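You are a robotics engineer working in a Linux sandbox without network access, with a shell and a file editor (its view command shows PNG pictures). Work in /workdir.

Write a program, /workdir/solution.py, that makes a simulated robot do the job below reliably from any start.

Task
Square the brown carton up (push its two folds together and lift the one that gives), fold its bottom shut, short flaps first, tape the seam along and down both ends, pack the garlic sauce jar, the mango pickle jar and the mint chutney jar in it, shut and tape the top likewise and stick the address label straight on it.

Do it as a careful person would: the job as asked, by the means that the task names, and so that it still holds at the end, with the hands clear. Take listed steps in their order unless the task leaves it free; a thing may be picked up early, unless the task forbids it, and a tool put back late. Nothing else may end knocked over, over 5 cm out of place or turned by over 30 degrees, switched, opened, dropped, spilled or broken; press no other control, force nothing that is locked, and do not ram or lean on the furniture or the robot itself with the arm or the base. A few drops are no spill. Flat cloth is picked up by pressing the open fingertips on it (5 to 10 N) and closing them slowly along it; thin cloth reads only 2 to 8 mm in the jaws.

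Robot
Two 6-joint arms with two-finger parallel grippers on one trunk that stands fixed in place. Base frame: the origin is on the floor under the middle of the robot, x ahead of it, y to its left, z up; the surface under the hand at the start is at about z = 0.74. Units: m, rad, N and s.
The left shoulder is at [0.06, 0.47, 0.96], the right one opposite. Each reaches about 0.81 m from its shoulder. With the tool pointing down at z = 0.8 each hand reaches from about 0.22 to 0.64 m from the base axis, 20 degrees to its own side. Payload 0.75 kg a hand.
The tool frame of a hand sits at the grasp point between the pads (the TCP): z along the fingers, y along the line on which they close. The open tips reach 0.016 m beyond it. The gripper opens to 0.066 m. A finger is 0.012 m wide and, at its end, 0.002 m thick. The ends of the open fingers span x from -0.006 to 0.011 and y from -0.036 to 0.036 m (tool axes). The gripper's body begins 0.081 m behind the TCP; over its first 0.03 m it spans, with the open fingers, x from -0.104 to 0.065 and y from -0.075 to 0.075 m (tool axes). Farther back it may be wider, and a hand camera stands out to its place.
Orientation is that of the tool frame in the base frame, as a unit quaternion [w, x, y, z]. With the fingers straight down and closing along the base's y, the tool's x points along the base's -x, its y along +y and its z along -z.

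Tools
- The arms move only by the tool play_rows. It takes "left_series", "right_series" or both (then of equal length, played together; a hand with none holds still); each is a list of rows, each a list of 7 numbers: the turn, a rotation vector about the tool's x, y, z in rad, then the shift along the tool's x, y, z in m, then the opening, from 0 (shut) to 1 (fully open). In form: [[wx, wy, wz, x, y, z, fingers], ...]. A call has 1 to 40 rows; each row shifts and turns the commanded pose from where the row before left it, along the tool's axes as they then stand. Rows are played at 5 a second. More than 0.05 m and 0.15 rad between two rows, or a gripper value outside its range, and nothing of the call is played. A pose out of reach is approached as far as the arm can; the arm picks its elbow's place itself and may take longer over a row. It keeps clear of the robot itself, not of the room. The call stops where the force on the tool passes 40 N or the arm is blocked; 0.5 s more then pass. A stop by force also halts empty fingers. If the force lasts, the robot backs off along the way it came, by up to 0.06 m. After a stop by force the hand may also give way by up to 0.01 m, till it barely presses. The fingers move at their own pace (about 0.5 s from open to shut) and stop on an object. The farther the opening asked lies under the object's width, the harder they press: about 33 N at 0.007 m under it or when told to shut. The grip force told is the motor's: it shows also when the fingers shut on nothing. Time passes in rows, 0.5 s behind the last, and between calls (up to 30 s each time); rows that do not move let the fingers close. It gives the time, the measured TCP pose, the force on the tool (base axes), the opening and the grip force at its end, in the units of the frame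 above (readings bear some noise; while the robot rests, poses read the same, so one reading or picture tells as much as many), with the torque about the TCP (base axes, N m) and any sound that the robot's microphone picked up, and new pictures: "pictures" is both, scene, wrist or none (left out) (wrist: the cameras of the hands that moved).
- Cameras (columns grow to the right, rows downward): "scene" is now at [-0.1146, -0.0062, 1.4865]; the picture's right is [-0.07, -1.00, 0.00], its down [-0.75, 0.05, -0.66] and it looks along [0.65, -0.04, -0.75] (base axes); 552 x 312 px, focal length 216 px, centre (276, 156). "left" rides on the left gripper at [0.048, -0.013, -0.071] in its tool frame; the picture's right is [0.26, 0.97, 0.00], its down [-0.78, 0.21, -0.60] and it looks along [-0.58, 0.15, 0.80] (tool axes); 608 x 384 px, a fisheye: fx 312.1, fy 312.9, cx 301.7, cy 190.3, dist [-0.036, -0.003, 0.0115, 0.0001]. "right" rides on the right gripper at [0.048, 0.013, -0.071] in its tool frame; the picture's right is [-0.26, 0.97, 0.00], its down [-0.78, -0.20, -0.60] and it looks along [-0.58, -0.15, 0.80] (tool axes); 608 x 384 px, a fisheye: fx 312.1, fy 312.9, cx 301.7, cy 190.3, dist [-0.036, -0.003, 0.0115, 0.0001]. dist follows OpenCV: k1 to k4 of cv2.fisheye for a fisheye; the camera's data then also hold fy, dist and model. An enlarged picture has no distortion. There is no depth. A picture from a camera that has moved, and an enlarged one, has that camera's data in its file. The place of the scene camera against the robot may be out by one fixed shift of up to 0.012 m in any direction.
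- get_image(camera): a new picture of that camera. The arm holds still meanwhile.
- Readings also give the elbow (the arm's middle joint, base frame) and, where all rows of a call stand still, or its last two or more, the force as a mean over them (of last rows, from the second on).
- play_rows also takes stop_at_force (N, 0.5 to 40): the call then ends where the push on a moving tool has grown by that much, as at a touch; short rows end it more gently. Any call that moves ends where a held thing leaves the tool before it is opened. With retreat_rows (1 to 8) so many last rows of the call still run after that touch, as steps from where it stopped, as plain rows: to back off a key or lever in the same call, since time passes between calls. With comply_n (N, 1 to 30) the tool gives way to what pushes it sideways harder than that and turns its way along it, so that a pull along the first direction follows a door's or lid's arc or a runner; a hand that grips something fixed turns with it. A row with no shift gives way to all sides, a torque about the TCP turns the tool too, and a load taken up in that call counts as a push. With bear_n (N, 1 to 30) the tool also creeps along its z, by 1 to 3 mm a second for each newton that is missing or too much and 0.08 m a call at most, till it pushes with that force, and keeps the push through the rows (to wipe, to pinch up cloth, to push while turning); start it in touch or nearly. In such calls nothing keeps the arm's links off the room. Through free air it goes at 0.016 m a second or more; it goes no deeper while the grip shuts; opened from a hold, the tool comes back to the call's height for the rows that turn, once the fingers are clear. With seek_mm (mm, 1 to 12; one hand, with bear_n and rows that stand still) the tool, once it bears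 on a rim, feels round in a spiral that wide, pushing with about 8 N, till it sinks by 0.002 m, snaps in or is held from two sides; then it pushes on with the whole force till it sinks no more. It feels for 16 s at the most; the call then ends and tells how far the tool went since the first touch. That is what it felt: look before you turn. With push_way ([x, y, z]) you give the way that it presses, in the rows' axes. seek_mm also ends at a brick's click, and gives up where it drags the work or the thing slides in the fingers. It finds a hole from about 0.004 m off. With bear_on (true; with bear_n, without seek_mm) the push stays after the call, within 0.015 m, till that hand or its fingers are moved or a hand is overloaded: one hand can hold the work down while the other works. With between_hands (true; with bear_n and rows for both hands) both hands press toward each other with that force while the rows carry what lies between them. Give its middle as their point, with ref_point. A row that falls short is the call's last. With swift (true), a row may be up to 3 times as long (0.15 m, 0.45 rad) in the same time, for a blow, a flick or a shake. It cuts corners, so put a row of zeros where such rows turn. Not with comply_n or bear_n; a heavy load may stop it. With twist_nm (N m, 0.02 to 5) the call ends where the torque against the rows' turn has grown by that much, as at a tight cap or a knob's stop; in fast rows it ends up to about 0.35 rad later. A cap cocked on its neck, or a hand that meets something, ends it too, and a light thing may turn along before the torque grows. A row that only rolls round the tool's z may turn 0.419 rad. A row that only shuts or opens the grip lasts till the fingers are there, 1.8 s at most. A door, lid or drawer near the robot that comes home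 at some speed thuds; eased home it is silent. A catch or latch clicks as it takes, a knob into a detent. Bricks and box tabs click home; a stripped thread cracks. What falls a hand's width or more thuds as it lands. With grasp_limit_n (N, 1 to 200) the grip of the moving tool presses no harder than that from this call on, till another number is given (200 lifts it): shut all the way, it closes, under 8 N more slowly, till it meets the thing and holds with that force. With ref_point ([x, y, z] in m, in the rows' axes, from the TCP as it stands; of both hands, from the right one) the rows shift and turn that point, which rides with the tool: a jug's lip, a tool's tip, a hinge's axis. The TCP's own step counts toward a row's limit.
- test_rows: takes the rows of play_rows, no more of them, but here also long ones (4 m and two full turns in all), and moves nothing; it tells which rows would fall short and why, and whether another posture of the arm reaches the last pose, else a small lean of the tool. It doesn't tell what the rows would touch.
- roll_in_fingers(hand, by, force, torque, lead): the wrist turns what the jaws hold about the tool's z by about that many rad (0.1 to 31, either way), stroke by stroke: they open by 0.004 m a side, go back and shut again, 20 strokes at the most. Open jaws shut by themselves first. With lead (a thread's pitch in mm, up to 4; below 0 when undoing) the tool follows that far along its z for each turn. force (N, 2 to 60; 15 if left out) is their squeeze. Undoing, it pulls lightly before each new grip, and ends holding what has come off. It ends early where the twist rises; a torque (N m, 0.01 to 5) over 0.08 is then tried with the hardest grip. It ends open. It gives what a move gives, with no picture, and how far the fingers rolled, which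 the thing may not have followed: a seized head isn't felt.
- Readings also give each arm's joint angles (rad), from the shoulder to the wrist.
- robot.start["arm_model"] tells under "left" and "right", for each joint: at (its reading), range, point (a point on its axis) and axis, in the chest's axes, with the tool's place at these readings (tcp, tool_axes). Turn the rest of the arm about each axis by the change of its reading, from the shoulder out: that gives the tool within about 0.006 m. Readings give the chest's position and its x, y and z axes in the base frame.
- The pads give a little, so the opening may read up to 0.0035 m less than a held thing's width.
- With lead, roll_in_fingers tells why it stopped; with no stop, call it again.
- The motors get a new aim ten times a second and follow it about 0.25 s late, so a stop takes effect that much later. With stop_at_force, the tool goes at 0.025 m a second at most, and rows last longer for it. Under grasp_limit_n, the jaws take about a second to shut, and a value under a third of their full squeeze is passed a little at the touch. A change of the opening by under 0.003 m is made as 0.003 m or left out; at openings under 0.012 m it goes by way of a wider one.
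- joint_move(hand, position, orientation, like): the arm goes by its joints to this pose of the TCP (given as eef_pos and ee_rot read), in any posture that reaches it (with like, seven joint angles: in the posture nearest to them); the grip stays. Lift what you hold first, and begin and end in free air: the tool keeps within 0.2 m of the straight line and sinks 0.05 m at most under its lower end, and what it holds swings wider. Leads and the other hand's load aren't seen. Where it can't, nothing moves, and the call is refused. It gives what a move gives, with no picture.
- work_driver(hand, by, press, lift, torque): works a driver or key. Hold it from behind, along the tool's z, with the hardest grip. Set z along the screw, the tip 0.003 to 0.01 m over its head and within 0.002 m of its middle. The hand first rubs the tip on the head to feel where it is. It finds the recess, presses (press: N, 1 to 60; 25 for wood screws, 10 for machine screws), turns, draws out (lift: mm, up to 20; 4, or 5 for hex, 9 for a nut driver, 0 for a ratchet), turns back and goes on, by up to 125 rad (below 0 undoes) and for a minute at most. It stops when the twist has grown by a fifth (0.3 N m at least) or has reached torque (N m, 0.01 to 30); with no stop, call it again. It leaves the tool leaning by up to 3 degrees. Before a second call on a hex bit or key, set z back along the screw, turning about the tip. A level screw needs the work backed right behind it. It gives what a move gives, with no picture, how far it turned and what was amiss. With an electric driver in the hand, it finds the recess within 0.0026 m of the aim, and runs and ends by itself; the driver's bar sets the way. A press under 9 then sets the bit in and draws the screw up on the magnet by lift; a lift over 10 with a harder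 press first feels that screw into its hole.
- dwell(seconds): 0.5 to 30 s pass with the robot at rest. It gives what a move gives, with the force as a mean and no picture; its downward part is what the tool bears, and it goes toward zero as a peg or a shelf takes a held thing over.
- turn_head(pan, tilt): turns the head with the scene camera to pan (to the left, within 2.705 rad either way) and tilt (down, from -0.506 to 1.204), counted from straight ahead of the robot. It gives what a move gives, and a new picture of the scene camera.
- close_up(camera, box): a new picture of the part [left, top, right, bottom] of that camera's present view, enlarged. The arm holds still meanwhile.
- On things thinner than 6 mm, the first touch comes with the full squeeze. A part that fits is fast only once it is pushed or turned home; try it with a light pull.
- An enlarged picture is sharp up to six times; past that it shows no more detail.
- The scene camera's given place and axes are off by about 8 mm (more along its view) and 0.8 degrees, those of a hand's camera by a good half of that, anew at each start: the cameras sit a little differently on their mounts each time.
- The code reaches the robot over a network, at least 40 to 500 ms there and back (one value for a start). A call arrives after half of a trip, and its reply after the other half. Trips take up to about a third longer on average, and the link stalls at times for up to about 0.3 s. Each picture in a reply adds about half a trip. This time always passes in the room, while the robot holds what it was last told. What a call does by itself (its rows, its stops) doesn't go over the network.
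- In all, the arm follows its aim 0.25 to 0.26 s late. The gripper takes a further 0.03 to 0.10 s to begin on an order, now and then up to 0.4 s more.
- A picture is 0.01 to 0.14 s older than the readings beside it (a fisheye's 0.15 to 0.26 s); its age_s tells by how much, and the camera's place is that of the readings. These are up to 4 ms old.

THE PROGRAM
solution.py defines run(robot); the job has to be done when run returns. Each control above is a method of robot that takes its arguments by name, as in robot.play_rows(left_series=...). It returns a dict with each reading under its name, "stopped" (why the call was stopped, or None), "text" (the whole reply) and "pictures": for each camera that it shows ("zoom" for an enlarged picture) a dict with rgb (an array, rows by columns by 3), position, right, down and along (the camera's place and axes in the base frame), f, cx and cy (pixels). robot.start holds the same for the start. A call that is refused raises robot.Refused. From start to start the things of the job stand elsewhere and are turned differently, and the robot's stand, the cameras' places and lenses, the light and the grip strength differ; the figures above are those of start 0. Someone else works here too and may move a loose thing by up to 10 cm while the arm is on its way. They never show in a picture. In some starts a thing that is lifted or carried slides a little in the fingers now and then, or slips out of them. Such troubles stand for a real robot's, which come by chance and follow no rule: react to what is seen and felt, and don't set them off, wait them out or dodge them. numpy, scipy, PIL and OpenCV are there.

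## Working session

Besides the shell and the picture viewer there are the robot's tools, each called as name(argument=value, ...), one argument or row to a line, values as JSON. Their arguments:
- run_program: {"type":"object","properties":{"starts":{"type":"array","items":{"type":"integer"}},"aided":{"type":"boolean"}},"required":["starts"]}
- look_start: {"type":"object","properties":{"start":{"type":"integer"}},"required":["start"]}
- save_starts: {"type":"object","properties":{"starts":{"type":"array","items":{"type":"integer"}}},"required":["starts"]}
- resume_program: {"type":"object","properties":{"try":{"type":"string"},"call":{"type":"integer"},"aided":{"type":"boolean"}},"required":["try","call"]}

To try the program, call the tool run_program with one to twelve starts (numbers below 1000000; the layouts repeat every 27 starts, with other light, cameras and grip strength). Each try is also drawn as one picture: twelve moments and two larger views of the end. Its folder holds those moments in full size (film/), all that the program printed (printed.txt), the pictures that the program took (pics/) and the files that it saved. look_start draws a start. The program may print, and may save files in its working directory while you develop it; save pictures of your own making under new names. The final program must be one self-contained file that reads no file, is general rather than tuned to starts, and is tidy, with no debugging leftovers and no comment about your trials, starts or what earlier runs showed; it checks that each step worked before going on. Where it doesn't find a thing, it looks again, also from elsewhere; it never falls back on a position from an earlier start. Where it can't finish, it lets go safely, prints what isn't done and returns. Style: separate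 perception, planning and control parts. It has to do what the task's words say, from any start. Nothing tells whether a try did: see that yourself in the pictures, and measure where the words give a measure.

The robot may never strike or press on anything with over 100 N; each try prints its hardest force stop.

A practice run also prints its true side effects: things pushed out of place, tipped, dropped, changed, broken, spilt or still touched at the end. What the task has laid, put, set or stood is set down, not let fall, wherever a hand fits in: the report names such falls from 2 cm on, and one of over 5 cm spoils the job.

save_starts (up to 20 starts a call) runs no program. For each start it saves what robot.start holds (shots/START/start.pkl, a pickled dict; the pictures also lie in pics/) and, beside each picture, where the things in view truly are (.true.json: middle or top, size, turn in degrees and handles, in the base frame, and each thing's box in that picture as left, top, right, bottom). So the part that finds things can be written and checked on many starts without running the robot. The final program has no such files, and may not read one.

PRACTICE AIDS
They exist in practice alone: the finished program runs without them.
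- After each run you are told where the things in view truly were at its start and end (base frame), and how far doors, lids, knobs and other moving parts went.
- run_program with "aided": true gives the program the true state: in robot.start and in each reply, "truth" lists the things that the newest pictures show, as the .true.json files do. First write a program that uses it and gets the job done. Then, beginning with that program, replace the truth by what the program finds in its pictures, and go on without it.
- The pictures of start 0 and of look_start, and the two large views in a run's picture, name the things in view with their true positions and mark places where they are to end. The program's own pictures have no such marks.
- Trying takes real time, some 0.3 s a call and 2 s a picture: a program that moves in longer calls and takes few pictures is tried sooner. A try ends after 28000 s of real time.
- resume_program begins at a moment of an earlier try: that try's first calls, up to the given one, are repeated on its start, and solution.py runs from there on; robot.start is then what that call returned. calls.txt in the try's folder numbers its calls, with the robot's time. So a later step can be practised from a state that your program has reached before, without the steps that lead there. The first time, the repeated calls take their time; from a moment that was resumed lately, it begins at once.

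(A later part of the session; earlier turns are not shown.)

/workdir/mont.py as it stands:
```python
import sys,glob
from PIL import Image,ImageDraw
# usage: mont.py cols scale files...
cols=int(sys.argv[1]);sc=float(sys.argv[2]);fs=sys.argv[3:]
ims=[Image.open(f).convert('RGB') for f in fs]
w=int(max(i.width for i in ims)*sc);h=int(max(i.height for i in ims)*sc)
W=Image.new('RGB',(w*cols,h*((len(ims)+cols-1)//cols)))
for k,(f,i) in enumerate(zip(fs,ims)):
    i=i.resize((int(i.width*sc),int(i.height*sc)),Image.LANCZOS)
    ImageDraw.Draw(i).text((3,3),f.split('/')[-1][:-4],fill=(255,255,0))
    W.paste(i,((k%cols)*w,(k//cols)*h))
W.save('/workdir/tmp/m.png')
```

```bash
cd /workdir && tail -30 runs/101_start4001/calls.txt | cut -c1-250; ls runs/101_start4001 runs/101_start4001/pics | tail -30; grep -n "def turn_over" -A75 src/*.py | cut -c1-190
```

```text
331 647.2 s close_up
332 647.5 s close_up
333 656.9 s play_rows
334 657.8 s joint_move
335 658.7 s joint_move
336 659.5 s play_rows
337 660.5 s play_rows
338 661.6 s play_rows
339 662.6 s play_rows
340 663.6 s joint_move
341 664.5 s play_rows
342 665.3 s play_rows
343 666.3 s play_rows
344 668.8 s play_rows
345 676.7 s play_rows
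346 677.6 s joint_move
347 683.9 s play_rows
348 684.0 s get_image
349 685.6 s play_rows
350 685.7 s get_image
351 687.2 s play_rows
352 688.3 s play_rows
353 690.1 s play_rows
354 691.8 s play_rows
355 693.3 s play_rows
356 694.8 s play_rows
357 696.6 s play_rows
358 698.8 s play_rows
359 698.9 s get_image
360 705.6 s play_rows
348_zoom.json
348_zoom.png
349_zoom.json
349_zoom.png
350_zoom.json
350_zoom.png
351_zoom.json
351_zoom.png
352_zoom.json
352_zoom.png
369_zoom.json
369_zoom.png
370_zoom.json
370_zoom.png
371_zoom.json
371_zoom.png
372_zoom.json
372_zoom.png
373_zoom.json
373_zoom.png
374_zoom.json
374_zoom.png
375_zoom.json
375_zoom.png
393_right.json
393_right.png
395_right.json
395_right.png
405_right.json
405_right.png
src/g_job.py:346:    def turn_over(self):
src/g_job.py-347-        """Lay the carton on its side between both hands, then stand it on its shut end."""
src/g_job.py-348-        arms, table = self.arms, self.table
src/g_job.py-349-        if table.carton.stands() and min(table.carton.lower) < 45:
src/g_job.py-350-            self.bring(TURNING)
src/g_job.py-351-            goal = plan_turning(table.carton, table.blocks(), table.edge)
src/g_job.py-352-            end = goal.but(K=shifted(goal.K, 0.005 * Z))
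src/g_job.py-353-            ways = self.meet_carton(lambda: plan_roll(table.carton.path_to(end, -90), table.blocks()))
src/g_job.py-354-            pushes = np.array([c.K[:3, 0] * 10.0 * (gap == 0) for c, gap in squeeze_steps(table.carton.path_to(end, -90))])
src/g_job.py-355-            table.expect(goal, table.carton)
src/g_job.py-356-            arms.trace(*(arms.bearing(way.hand, way.poses, side * pushes)[1:] for way, side in zip(ways, (1, -1))), speed=0.07)
src/g_job.py-357-            self.home()
src/g_job.py-358-            table.find_carton()
src/g_job.py-359-            if table.carton.stands():
src/g_job.py-360-                raise Trouble("the carton has not turned")
src/g_job.py-361-        self.bring(PACKING)
src/g_job.py-362-
src/g_job.py-363-    # ---- squaring up
src/g_job.py-364-
src/g_job.py-365-    def square_up(self):
src/g_job.py-366-        table = self.table
src/g_job.py-367-        for _ in range(6):
src/g_job.py-368-            if table.carton.square > 76:
src/g_job.py-369-                return
src/g_job.py-370-            if table.carton.flat():
src/g_job.py-371-                if table.carton.square > 9:  # Half open, it neither slides nor takes the squeeze as it should.
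src/g_job.py-372-                    self.carry(table.carton.but(square=6.0).rested())
src/g_job.py-373-                self.bring(SQUARING)
src/g_job.py-374-            tube = self.meet_carton(lambda: plan_squaring(table.carton, table.blocks()), exact=False)[0].note
src/g_job.py-375-            square = table.carton.square
src/g_job.py-376-            table.expect(*tube.outcomes(table.carton))
src/g_job.py-377-            self.touch_folds(tube, square)
src/g_job.py-378-            reached = self.lift_fold(tube, square) if square < 25 else (square, 0.0)
src/g_job.py-379-            if reached:
src/g_job.py-380-                self.bend(tube, reached)
src/g_job.py-381-            else:
src/g_job.py-382-                self.withdraw(*HANDS)
src/g_job.py-383-            self.home()
src/g_job.py-384-            table.find_carton(0.06)
src/g_job.py-385-        raise Trouble("the carton does not stay square")
src/g_job.py-386-
src/g_job.py-387-    def touch_folds(self, tube, square):
src/g_job.py-388-        """Feel for the table beside both folds. Then hold the right fingertip just under its fold and slide the carton against it."""
src/g_job.py-389-        arms = self.arms
src/g_job.py-390-        arms.move(*tube.beside(0.02))
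src/g_job.py-391-        for depth in (0.005, 0.009, 0.013):
src/g_job.py-392-            arms.move(*tube.beside(-depth), speed=0.04)
src/g_job.py-393-            if min(arms.miss(h)[2] for h in HANDS) > 0.0025:
src/g_job.py-394-                break
src/g_job.py-395-        left, right = (arms.spot(h, tube.TIPS[h])[2] - TABLE for h in HANDS)
src/g_job.py-396-        fold = HINGE_LONG * X + tube.right_fold(square) + (right - (self.below_fold if square < 25 else 0.008)) * Z
src/g_job.py-397-        arms.move(tube.left([-0.012, 0, left - 0.002]), tube.right([HINGE_LONG + HINGE_SHORT + 0.012, 0, fold[2] + 0.012]), speed=0.1)
src/g_job.py-398-        arms.move(right=tube.right(fold + 0.01 * X), speed=0.03)
src/g_job.py-399-        arms.settle("right", along=Z, within=0.0008, tries=8)
src/g_job.py-400-        arms.rest("right")
src/g_job.py-401-        arms.move(left=tube.left([tube.SLIDE, 0, left - 0.002]), speed=0.03)
src/g_job.py-402-        arms.rest("left")
src/g_job.py-403-        tube.align(*(arms.spot(h, tube.TIPS[h]) for h in HANDS), square)
src/g_job.py-404-
src/g_job.py-405-    def lift_fold(self, tube, start):
src/g_job.py-406-        """Push the folds together and lift the right one till the carton gives. Gives the angle and the squeeze that it took, or None.
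src/g_job.py-407-
src/g_job.py-408-        A fingertip that is too high slips over the fold, and one that is too low lifts the carton as a stiff plate.
src/g_job.py-409-        A carton that has been opened before gives more easily."""
src/g_job.py-410-        arms = self.arms
src/g_job.py-411-
src/g_job.py-412-        def span():
src/g_job.py-413-            return np.linalg.norm(np.subtract(*(arms.spot(h, tube.TIPS[h]) for h in HANDS)))
src/g_job.py-414-
src/g_job.py-415-        first = span()
src/g_job.py-416-        for square, squeeze in [(square, squeeze * (1 if start == FLAT else 0.8)) for square, squeeze in tube.LIFT if square >= start]:
src/g_job.py-417-            arms.move(right=tube.hands(square, 0, squeeze)[1], speed=0.03)
src/g_job.py-418-            if first - span() > tube.span(start) - tube.span(square) + max(0.013, 0.7 * squeeze):
src/g_job.py-419-                self.below_fold = min(self.below_fold + 0.001, 0.004)
src/g_job.py-420-                return None
src/g_job.py-421-            if square > 18 and first - span() > 0.007:
```

View /workdir/runs/101_start4001/film.png

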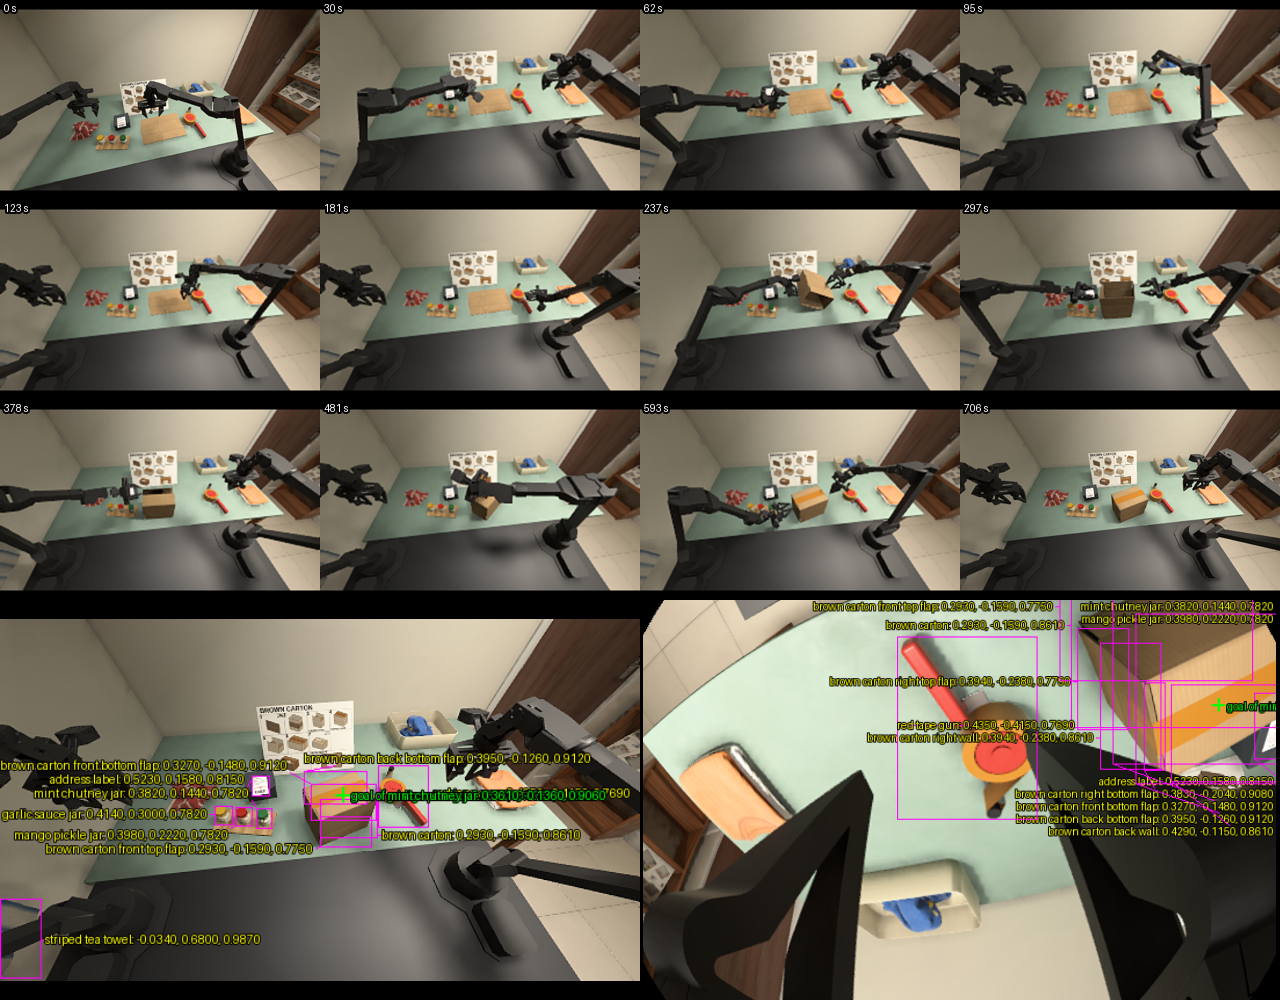

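View /workdir/runs/101_start4014/film.png

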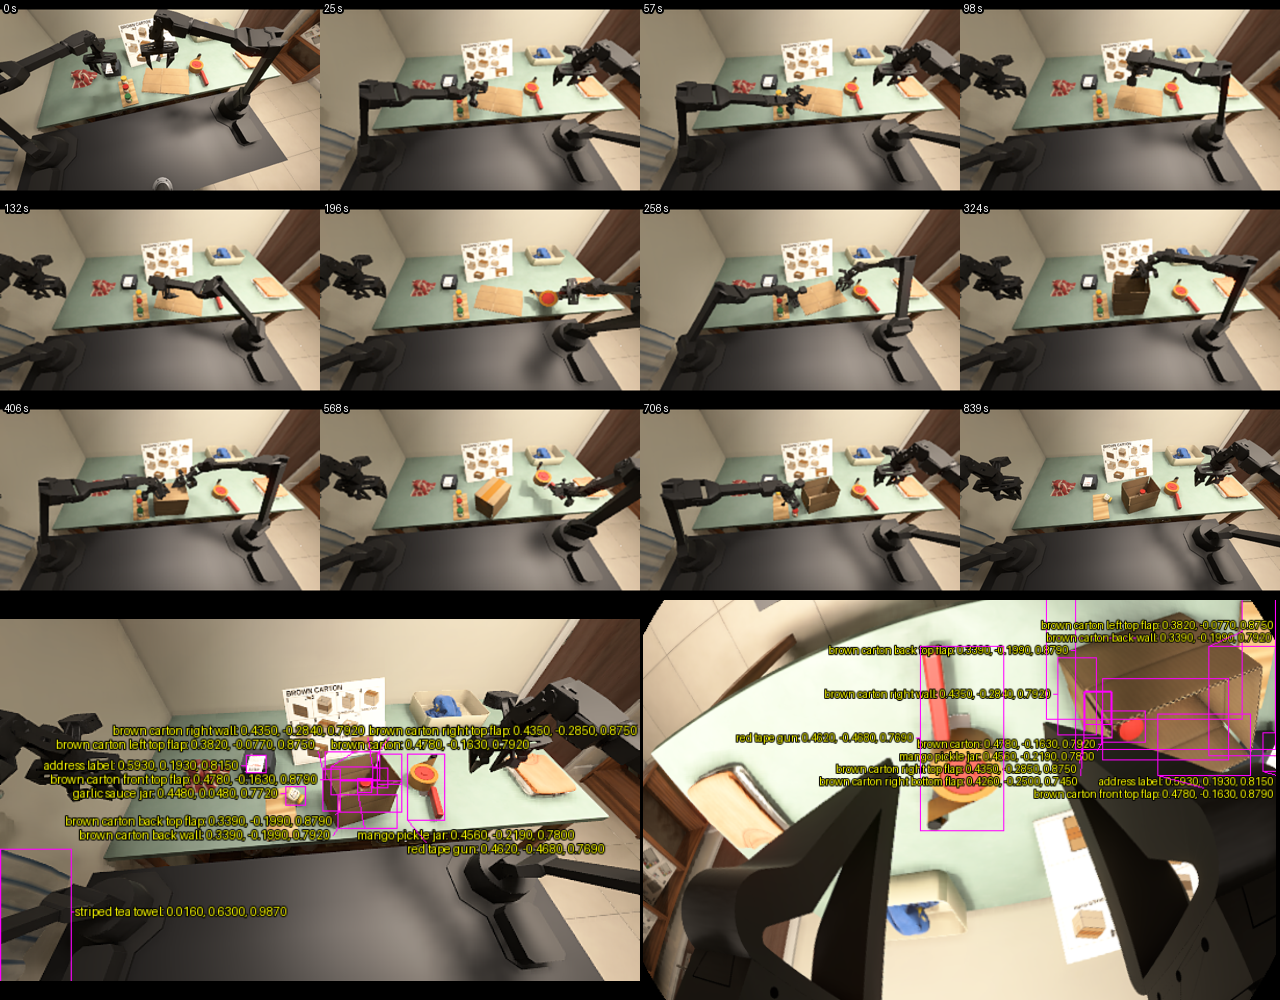

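```bash
cd /workdir && ls runs/101_start4001 runs/101_start4001/film; cat runs/101_start4001/printed.txt | tail -12; sed -n 275,345p runs/101_start4001/calls.txt | awk '{printf "%s:%s:%s ", $1,$2,$4}'; echo; grep -n "def home" -A45 src/*.py | cut -d- -f3- | cut -c1-170; grep -n "def withdraw" -A30 src/*.py | cut -d- -f3- | cut -c1-170; grep -n "out of reach" src/*.py; grep -n "def do\b\|def attempt\|Trouble in" -B12 -A22 src/g_job.py | cut -c1-170 | tail -70
```

```text
runs/101_start4001:
calls.txt
film
film.png
pics
printed.txt
solution.py

runs/101_start4001/film:
00_0s.png
01_30s.png
02_62s.png
03_95s.png
04_123s.png
05_181s.png
06_237s.png
07_297s.png
08_378s.png
09_481s.png
10_593s.png
11_706s.png
Trouble in turning the carton over: stopped in row 24 (left hand): the force on the tool passed its limit at 40 N (the readings are from after the stop)
Trouble in turning the carton over: a pose was out of reach
Trouble in turning the carton over: a pose was out of reach
Trouble in turning the carton over: a pose was out of reach
Trouble in turning the carton over: a pose was out of reach
Trouble in turning the carton over: a pose was out of reach
Trouble in turning the carton over: a pose was out of reach
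Not done: turning the carton over, packing the jars, folding the top shut, taping the top, sticking the label on
275:568.9:play_rows 276:569.8:joint_move 277:570.7:joint_move 278:572.0:play_rows 279:573.0:play_rows 280:574.1:play_rows 281:576.8:play_rows 282:581.2:play_rows 283:581.4:close_up 284:581.6:close_up 285:581.8:close_up 286:582.0:close_up 287:582.2:close_up 288:582.5:close_up 289:592.1:play_rows 290:592.9:joint_move 291:593.8:joint_move 292:594.6:play_rows 293:595.6:play_rows 294:596.7:play_rows 295:597.8:play_rows 296:598.8:joint_move 297:599.6:play_rows 298:600.4:play_rows 299:601.4:play_rows 300:603.9:play_rows 301:607.4:play_rows 302:608.6:joint_move 303:609.4:joint_move 304:610.5:joint_move 305:615.2:play_rows 306:615.3:close_up 307:615.5:close_up 308:615.8:close_up 309:616.0:close_up 310:616.2:close_up 311:616.4:close_up 312:625.7:play_rows 313:626.6:joint_move 314:627.5:joint_move 315:628.3:play_rows 316:629.3:play_rows 317:630.4:play_rows 318:631.4:play_rows 319:632.4:joint_move 320:633.2:play_rows 321:634.1:play_rows 322:635.1:play_rows 323:637.5:play_rows 324:645.2:play_rows 325:646.1:joint_move 326:646.2:close_up 327:646.4:close_up 328:646.6:close_up 329:646.8:close_up 330:647.0:close_up 331:647.2:close_up 332:647.5:close_up 333:656.9:play_rows 334:657.8:joint_move 335:658.7:joint_move 336:659.5:play_rows 337:660.5:play_rows 338:661.6:play_rows 339:662.6:play_rows 340:663.6:joint_move 341:664.5:play_rows 342:665.3:play_rows 343:666.3:play_rows 344:668.8:play_rows 345:676.7:play_rows 
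src/g_job.py:50:    def home(self, *hands):
        goals = {h: postures(h, HOME[h])[0] for h in hands or HANDS if self.away(h)}
        self.go(**goals)
        for hand in () if hands else goals:
            self.arms.realign(hand)

    def start(self, *ways, exact=True):
        """Bring the hands to where these ways begin."""
        self.go(**{way.hand: way.path[0] for way in ways}, grips={way.hand: way.grips[0] for way in ways})
        for way in ways if exact else ():
            self.arms.settle(way.hand, within=0.002, tries=3)

    def lead(self, ways, first, last=None, speed=0.06):
        """Lead the hands through a stretch of their ways."""
        self.arms.trace(**{way.hand: way.poses[first:last] for way in ways}, speed=speed, grips={way.hand: way.grips[first:last] for way in ways})

    def press(self, hand, T, force):
        """Touch down at a pose and bear on it."""
        self.arms.trace(**{hand: [T] + self.arms.bearing(hand, [T], -force * Z)}, speed=0.045)

    def approach(self, name, plan, find, hover):
        """Bring a hand along its way to a thing, up to the pose hover(way). It looks again as it goes, since things get moved."""
        way = best_way(plan(), "the " + name)
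        for _ in range(5):
            self.start(way)
            hand, moved = way.hand, find(way.hand)
            old, way = way, best_way(plan(), "the " + name, way)
            if moved < 0.02 and way.begins_like(old):
                self.arms.move(**{hand: hover(way)}, speed=0.12)
                self.arms.settle(hand)
                if find(hand) < 0.007:
                    return way
                self.arms.move(**{hand: way.poses[0]}, speed=0.12)
                way = best_way(plan(), "the " + name, way)
        raise Trouble(f"the {name} does not stay where it is seen")

    def meet_carton(self, plan, exact=True):
        """Bring the hands to the start of the first ways that a plan gives. If the carton is moved meanwhile, plan again."""
        table = self.table
        for _ in range(3):
            before, ways = table.carton, plan()
            self.start(*ways[:2], exact=exact)
            if table.carton_is_still():
                return ways
            self.home()
            table.find_carton()
src/g_job.py:101:    def withdraw(self, *hands):
        """Draw hands back and up from wherever they are, together."""
        arms, ways = self.arms, {}
        arms.rest(*hands)
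        for hand in hands:
            if arms.arm[hand].holds in (None, "carton"):
                arms.release(hand, min(arms.gap(hand) / JAW + 0.3, 1.0))
            T, q = arms.aim(hand), arms.arm[hand].aim
            for back, up in ((0.02 if arms.arm[hand].holds else 0.05, 0.08), (0.02, 0.1), (0.05, 0.05), (0.0, 0.06), (0.03, 0.02)):
                poses = [T] + [shifted(T, -back * T[:3, 2] + rise * Z) for rise in (0.005, up)]
                path = joint_path(hand, q, [blend(a, b, t) for a, b in zip(poses, poses[1:]) for t in np.linspace(0.1, 1, 10)], 0.01, 0.3)
                if path and hand not in ways:
                    ways[hand] = poses[1:]
        if ways:
            arms.trace(**ways, speed=0.08)


class Roller:
    """Leads the tape gun's roller over the carton. It feels where the card truly is, and hears the tape come off the roll."""

    # Where else to push when no tape sticks, across and along the way: the gun may have slid in the fingers.
    TRIES = ((0, 0.005), (0, 0.01), (0, -0.006), (0.011, 0.003), (-0.011, 0.003), (0.022, 0.003), (-0.022, 0.003))

    def __init__(self, arms, lid, grip):
        self.arms, self.lid, self.grip = arms, lid, grip
        self.spot, self.gap = apply(np.linalg.inv(grip), ROLLER), arms.gap("right")
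        self.aside = 0.0035 + 0.024 * apart(grip, GUN_GRIP)[1]  # The gun's head gives way sideways, the more the slacker the grip is.
        self.deeper, self.slope, self.misses, self.depths = 0.0, 0.0, 0, []
        arms.heard = []

    def torn(self):
src/a_geometry.py:190:    """A pose that is just out of reach, drawn toward the shoulder till it is in reach."""
src/b_control.py:137:            short = re.search(r"(\w+) hand out of reach.*?row (\d+)", reply["text"])
src/b_control.py:152:            raise Halted("a pose was out of reach")
229-                ("turning the carton over", self.turn_over), ("packing the jars", self.pack),
230-                ("folding the top shut", self.fold), ("taping the top", lambda: self.tape(last=True)),
231-                ("sticking the label on", self.stick_label)]
232-
233-    def run(self):
234-        steps = self.steps()
235-        for i, (name, step) in enumerate(steps):
236-            if not self.attempt(name, step):
237-                self.give_up()
238-                return print("Not done: " + ", ".join(name for name, _ in steps[i:]))
239-        print("The carton is packed, taped and labelled.")
240-
241:    def attempt(self, name, step, tries=7):
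242-        for turn in range(tries):
243-            try:
244-                if turn:
245-                    self.recover()
246-                step()
247-                return True
248-            except self.mishaps as trouble:
249:                print(f"Trouble in {name}: {trouble}")
250-        return False
251-
252-    def let_go(self):
253-        """Get clear, and put down what the hands hold where it came from."""
254-        if any(map(self.away, HANDS)):
255-            self.withdraw(*filter(self.away, HANDS))
256-        for hand, name in zip(HANDS, self.arms.held()):
257-            if name in self.table.jars:
258-                self.home(OTHER[hand])
259-                self.stand_jar(hand, self.table.jars[name], self.jar_slant)
260-            elif name == "tape gun":
261-                self.lay_gun(self.table.gun)
262-        self.home()
263-
264-    def recover(self):
265-        self.let_go()
266-        if self.table.carton is not None:
267-            self.table.find_all()
268-
269-    def give_up(self):
270-        for step in (self.let_go, self.return_gun, self.let_go):
271-            try:
272-                step()
273-            except self.mishaps as trouble:
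274:                print(f"Trouble in letting go: {trouble}")
275-
276-    # ---- looking round
277-
278-    def look_round(self):
279-        """Find the things, and from views of the flat carton learn where the cameras and hands truly are."""
280-        arms, eyes, table = self.arms, self.eyes, self.table
281-        self.home()
282-        eyes.open()
283-        table.survey()
284-        calibration = eyes.calibration
285-        calibration.seen_carton = table.carton
286-        calibration.add("scene", None, table.view_of_carton())
287-        for hand in HANDS:
288-            arms.set_zero(hand, np.zeros(6))
289-            for _ in range(3):
290-                for q in plan_views(hand, calibration.mount(hand), table.carton.middle(), table.all_blocks(), self.balls(OTHER[hand]), self.chance):
291-                    self.go(**{hand: q})
292-                    arms.dwell(0.5)
293-                    calibration.add(hand, eyes.joints(hand), eyes.look(hand))
294-                if calibration.count(hand) >= 6:
295-                    break
296-            self.home(hand)
```

```bash
cd /workdir && files=""; for s in 3997 3998 4004 4007 4010 4012 4016 4018 4019 4021; do f=$(ls runs/101_start$s/pics/*_zoom.png | sort -t/ -k4 -n | tail -1); files="$files $f"; done; echo $files; python3 mont.py 4 0.6 $files; cp tmp/m.png tmp/m101.png; cat src/e_*.py | head -5; ls src; wc -l src/*
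```

```text
runs/101_start3997/pics/809_zoom.png runs/101_start3998/pics/706_zoom.png runs/101_start4004/pics/620_zoom.png runs/101_start4007/pics/679_zoom.png runs/101_start4010/pics/625_zoom.png runs/101_start4012/pics/625_zoom.png runs/101_start4016/pics/573_zoom.png runs/101_start4018/pics/639_zoom.png runs/101_start4019/pics/619_zoom.png runs/101_start4021/pics/629_zoom.png
from d_plan import *

# ======================================================================
# Perception: pictures
# ======================================================================
__pycache__
a_geometry.py
b_control.py
c_space.py
d_plan.py
e_see.py
f_table.py
g_job.py
      0 src/__pycache__
    219 src/a_geometry.py
    279 src/b_control.py
    144 src/c_space.py
    780 src/d_plan.py
    505 src/e_see.py
    223 src/f_table.py
    706 src/g_job.py
   2856 totalwc: src/__pycache__: Is a directory
```

View /workdir/tmp/m101.png

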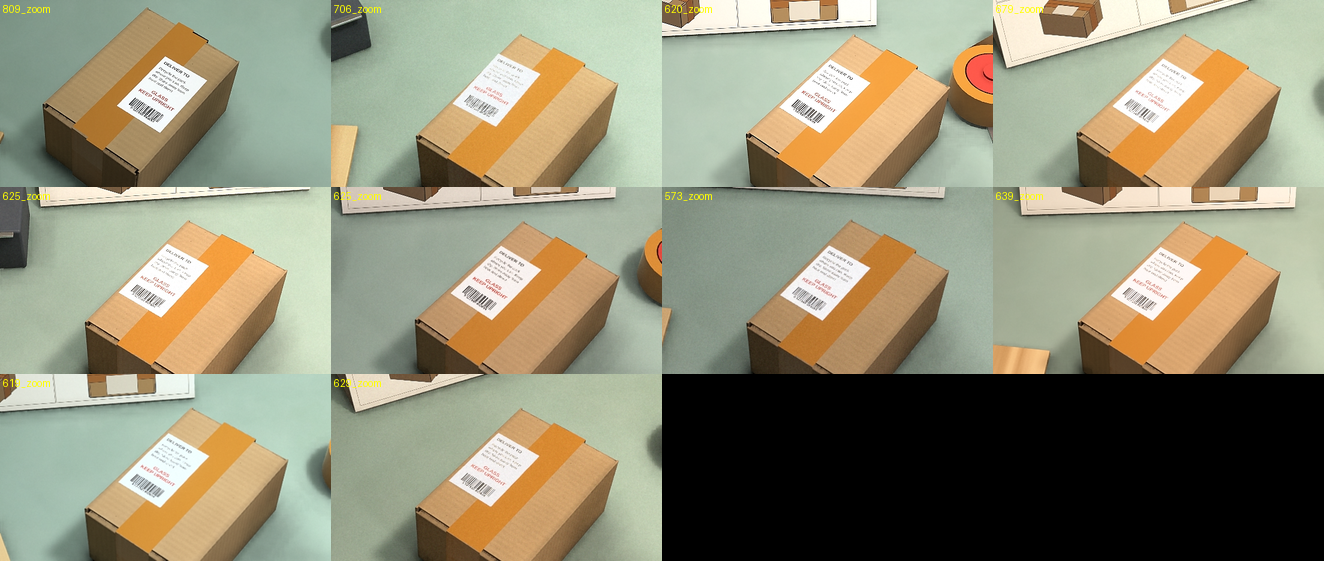

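```bash
cd /workdir && sed -n 60,200p src/b_control.py; sed -n 205,276p runs/101_start4001/calls.txt | awk '{printf "%s:%s:%s ", $1,$2,$4}'; echo; tail -4 runs/101_start4001/calls.txt; sed -n 298,345p src/g_job.py; sed -n 1,50p src/g_job.py
```

```text
            self.reading = reply
        for sounds in re.findall(r"heard: (.*)", reply["text"]):
            self.heard += sounds.split(", ")
        return reply

    def read_joints(self, hand):
        return np.array(self.reading[hand + "_joint angles"])[[0, 1, 3, 4, 5, 6]]

    def joints(self, hand):
        return self.read_joints(hand) + self.arm[hand].zero

    def pose(self, hand):
        return forward(hand, self.joints(hand))

    def set_zero(self, hand, zero):
        arm = self.arm[hand]
        arm.aim, arm.zero = arm.aim + zero - arm.zero, zero

    def spot(self, hand, spot):
        return apply(self.pose(hand), spot)

    def aim(self, hand):
        return forward(hand, self.arm[hand].aim)

    def miss(self, hand):
        """From where the tool is meant to be to where it is."""
        return self.pose(hand)[:3, 3] - self.aim(hand)[:3, 3]

    def held(self):
        return [arm.holds for arm in self.arm.values()]

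    def gap(self, hand):
        return self.reading[hand + "_finger_gap"]

    # ---- motion

    def send(self, hand, T, q):
        """Send an arm by its joints to a pose and the joint angles that go with it, both as they are read."""
        x, y, z, w = Rotation.from_matrix(T[:3, :3]).as_quat()
        self.take(self.robot.joint_move(hand=hand, position=T[:3, 3].tolist(), orientation=[w, x, y, z], like=np.insert(q, 2, 0.0).tolist()))
        self.arm[hand].command = T

    def anchor(self, hand):
        """Make the arm's commanded pose known again by sending it to where it is."""
        arm = self.arm[hand]
        arm.command = read_pose(self.reading, hand)
        with contextlib.suppress(self.robot.Refused):
            self.send(hand, arm.command, self.read_joints(hand))
        arm.aim, arm.way = self.joints(hand), np.zeros(6)

    def realign(self, hand):
        """Rows add up, and the robot's own aim drifts from their sum. Tell it anew if a hand in free air is off its aim."""
        arm = self.arm[hand]
        if np.linalg.norm(self.miss(hand)) > 0.0045:
            with contextlib.suppress(self.robot.Refused):
                self.send(hand, arm.command, arm.aim - arm.zero)

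    def play(self, paths, **options):
        """Play lists of (joint angles, opening), one for each moving hand."""
        rows, steps_of_rows = {h: [] for h in paths}, []
        for i in range(max(map(len, paths.values()))):
            steps = {h: path[min(i, len(path) - 1)] for h, path in paths.items()}
            goals = {h: self.arm[h].command_for(q) for h, (q, _) in steps.items()}
            spans = [apart(self.arm[h].command, T) for h, T in goals.items()]
            parts = int(max(max(d / ROW_SHIFT, a / ROW_TURN) for d, a in spans)) + 1
            steps_of_rows += [i] * parts
            for h, goal in goals.items():
                arm = self.arm[h]
                arm.opening = float(np.clip(steps[h][1], 0, 1))
                for k in range(parts):
                    T = blend(arm.command, goal, 1 / (parts - k))
                    D = np.linalg.inv(arm.command) @ T
                    rows[h].append([*rot_log(D[:3, :3]).tolist(), *D[:3, 3].tolist(), arm.opening])
                    arm.command = T
        for i in range(0, len(steps_of_rows), ROWS_PER_CALL):
            series = {h + "_series": r[i:i + ROWS_PER_CALL] for h, r in rows.items()}
            reply = self.take(self.robot.play_rows(**series, **options))
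            short = re.search(r"(\w+) hand out of reach.*?row (\d+)", reply["text"])
            if reply["stopped"] or short:
                for h in paths:
                    self.anchor(h)
                row = self._judge_stop(reply["stopped"], paths) if reply["stopped"] else int(short[2])
                step = steps_of_rows[min(i + row, len(steps_of_rows) - 1)]
                rest = {h: path[min(step, len(path) - 1):] for h, path in paths.items()}
                if not reply["stopped"]:
                    rest[short[1]] = self._pass_straight_wrist(short[1], rest[short[1]])
                return self.play(rest, **options)

    def _pass_straight_wrist(self, hand, path):
        """Rows can stick where the wrist is straight. Go on by the joints till it is bent again, and give the rest of the path."""
        arm, bent = self.arm[hand], [i for i, (q, _) in enumerate(path) if abs(q[4]) > 0.15]
        if abs(arm.aim[4]) > 0.2 or not bent:
            raise Halted("a pose was out of reach")
        q = path[bent[0]][0]
        self.send(hand, arm.command_for(q), q - arm.zero)
        return path[bent[0]:]

    def _judge_stop(self, reason, hands):
        """The row to go on from, if it is only that something has left fingers which were not meant to hold it."""
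        row = re.search(r"row (\d+)", reason)
        if not row or "left the tool" not in reason:
            raise Halted(reason.split(";")[0])
        for h in hands:
            if self.arm[h].holds and OTHER[h] + " hand" not in reason:
                lost = self.arm[h].holds
                self.arm[h].hold(None)
                raise Slipped(f"the {lost} has slipped out of the {h} hand")
        return int(row[1])

    def solve(self, hand, poses):
        """The joint path through these poses from the arm's present aim."""
        q, path = self.arm[hand].aim, []
        for T in poses:
            q = inverse(hand, drawn_in(hand, T), q)
            if not within_limits(q, 0.0):
                raise Trouble(f"the {hand} hand cannot reach {T[:3, 3].round(3)}")
            path.append(q)
        return path

    def bearing(self, hand, poses, forces, spot=(0, 0, TIP)):
        """The poses to lead the soft arm through so that a spot of the tool, stopped at the poses given, presses with these forces."""
        forces = np.broadcast_to(forces, (len(poses), 3))
        return [forward(hand, q + force @ jacobian(hand, q, spot)[:3] / JOINT_STIFFNESS) for q, force in zip(self.solve(hand, poses), forces)]

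    def follow(self, left=None, right=None, grips=None, **options):
        """Lead the hands through lists of poses, a row for each; grips holds an opening or a list of them."""
        paths = {}
        for h, poses in zip(HANDS, (left, right)):
            grip = (grips or {}).get(h)
            if poses is None and grip is None:
                continue
            qs = self.solve(h, poses) if poses is not None else [self.arm[h].aim]
            grip = self.arm[h].opening if grip is None else grip
            paths[h] = list(zip(qs, np.broadcast_to(grip, len(qs))))
        self.play(paths, **options)

    def move(self, left=None, right=None, speed=0.2, grips=None, **options):
        """Move the hands along straight lines, so that they arrive together."""
        goals = {h: [T] for h, T in zip(HANDS, (left, right)) if T is not None}
        self.trace(**goals, speed=speed, grips=grips, **options)

205:423.4:play_rows 206:430.1:play_rows 207:431.3:play_rows 208:432.7:play_rows 209:433.9:play_rows 210:437.6:play_rows 211:439.6:play_rows 212:441.0:play_rows 213:442.2:play_rows 214:443.4:play_rows 215:444.7:play_rows 216:445.5:play_rows 217:446.3:play_rows 218:447.6:play_rows 219:448.4:play_rows 220:449.6:play_rows 221:451.1:play_rows 222:452.3:play_rows 223:456.7:play_rows 224:458.3:play_rows 225:459.9:play_rows 226:461.6:play_rows 227:463.2:play_rows 228:466.0:play_rows 229:472.7:play_rows 230:474.3:play_rows 231:476.1:play_rows 232:477.7:play_rows 233:479.4:play_rows 234:481.0:play_rows 235:482.5:play_rows 236:483.9:play_rows 237:488.4:play_rows 238:489.6:play_rows 239:490.9:play_rows 240:492.2:play_rows 241:494.8:play_rows 242:497.9:play_rows 243:499.2:play_rows 244:500.5:play_rows 245:501.9:play_rows 246:503.3:play_rows 247:504.1:play_rows 248:505.6:play_rows 249:506.8:play_rows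 250:508.1:play_rows 251:509.5:play_rows 252:510.9:play_rows 253:512.2:play_rows 254:513.8:play_rows 255:515.1:play_rows 256:517.7:play_rows 257:520.0:play_rows 258:524.4:play_rows 259:533.1:play_rows 260:534.6:play_rows 261:536.2:play_rows 262:537.7:play_rows 263:539.5:play_rows 264:541.4:play_rows 265:541.5:get_image 266:548.0:play_rows 267:548.1:close_up 268:549.1:close_up 269:558.2:play_rows 270:559.5:play_rows 271:560.7:play_rows 272:561.9:play_rows 273:563.2:play_rows 274:563.3:close_up 275:568.9:play_rows 276:569.8:joint_move 
357 696.6 s play_rows
358 698.8 s play_rows
359 698.9 s get_image
360 705.6 s play_rows
        table.survey()
        if not alike(table.carton.K, calibration.carton().K, 0.4) or min(map(calibration.count, HANDS)) < 5:
            raise Trouble("the views of the carton do not agree")
        for hand in HANDS:
            arms.set_zero(hand, calibration.zero(hand))
        self.gun_place = table.gun

    # ---- moving the carton

    def bring(self, station):
        """See that the carton is where a kind of work can be done on it."""
        table, least = self.table, 0.75 * station.enough
        for _ in range(4):
            here = station.merit(table.carton, table.blocks(), table.edge)
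            if here > least:
                return
            goal, merit = station.place(table.carton, table.blocks(), table.edge)
            if here > 0 >= merit:
                return
            if merit < 0.6 * station.enough and self.move_gun_aside():
                continue
            if merit < -0.5:
                raise Trouble("there is no place for the carton where the hands can work on it")
            self.carry(goal)
            least = min(0.05, merit / 2)
        raise Trouble("the carton does not come to its place")

    def carry(self, goal):
        """Bring the carton to a goal: under the fingertips, or by a flap."""
        arms, table = self.arms, self.table
        ways = self.meet_carton(lambda: plan_move(table.carton, goal, table.blocks()), exact=not table.carton.slides())
        if table.carton.slides():
            arms.move(*(shifted(way.poses[1], 0.01 * Z) for way in ways), speed=0.08)
            arms.trace(*(arms.bearing(way.hand, way.poses[1:2], -7.0 * Z) for way in ways), speed=0.045)
            table.expect(goal, table.carton)
            arms.trace(*(arms.bearing(way.hand, way.poses[2:-1], -7.0 * Z) for way in ways), speed=0.06)
        else:
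            way, hand = ways[0], ways[0].hand
            arms.move(**{hand: way.poses[1]}, speed=0.08)
            arms.grasp(hand, "carton", 0.0012, 0.006)
            table.expect(goal.upright(), table.carton)
            arms.trace(**{hand: [shifted(T, 0.004 * Z) for T in way.poses[1:-1]]}, speed=0.12)
            arms.move(**{hand: way.poses[-2]}, speed=0.05)
            arms.release(hand, way.grips[0])
        arms.move(**{way.hand: way.poses[-1] for way in ways}, speed=0.1)
        self.home()
        table.find_carton()

from b_control import *
from f_table import *

# ======================================================================
# Control: moving about the table
# ======================================================================

class Worker:
    """Moves the hands about the table without touching what is known to be on it."""

    def __init__(self, robot):
        self.arms = Arms(robot)
        self.eyes = Eyes(robot, self.arms)
        self.table = Table(self.eyes)

    def balls(self, hand, q=None, opening=0.0):
        arm = self.arms.arm[hand]
        return arm_balls(hand, arm.aim if q is None else q, max(opening, self.arms.gap(hand) / JAW), arm.load)

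    def routes(self, goals, grips):
        """Free routes to these joint angles for one arm after the other, in the order given."""
        blocks = self.table.all_blocks() + [TABLE_TOP]
        where, routes = {h: self.arms.arm[h].aim for h in HANDS}, {}
        for h, goal in goals:
            other = self.balls(OTHER[h], where[OTHER[h]], grips[OTHER[h]])

            def gap(q):
                balls = self.balls(h, q, grips[h])
                return min(room_gap(balls, blocks), own_gap(h, balls), ball_gap(balls, other))

            routes[h], where[h] = find_route(where[h], goal, gap), goal
        return routes

    def go(self, left=None, right=None, grips=None):
        """Bring the arms to these joint angles by free ways, together where that is safe. Fingers that hold something stay shut."""
        goals = [(h, q) for h, q in zip(HANDS, (left, right)) if q is not None]
        grips = {h: arm.opening if arm.holds else (grips or {}).get(h, arm.opening) for h, arm in self.arms.arm.items()}
        try:
            routes = self.routes(goals, grips)
        except Trouble:
            routes = self.routes(goals[::-1], grips)
        swept = [np.vstack([self.balls(h, q, grips[h]) for a, b in zip([self.arms.arm[h].aim] + r, r) for q in between(a, b, 0.2)])
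                 for h, r in routes.items()]
        for turn in [routes] if len(routes) == 2 and ball_gap(*swept) > 0.02 else [{h: r} for h, r in routes.items()]:
            self.arms.swing(**turn, grips=grips)

    def away(self, hand):
        return np.abs(self.arms.arm[hand].aim - postures(hand, HOME[hand])[0]).max() > 0.1

    def home(self, *hands):
```

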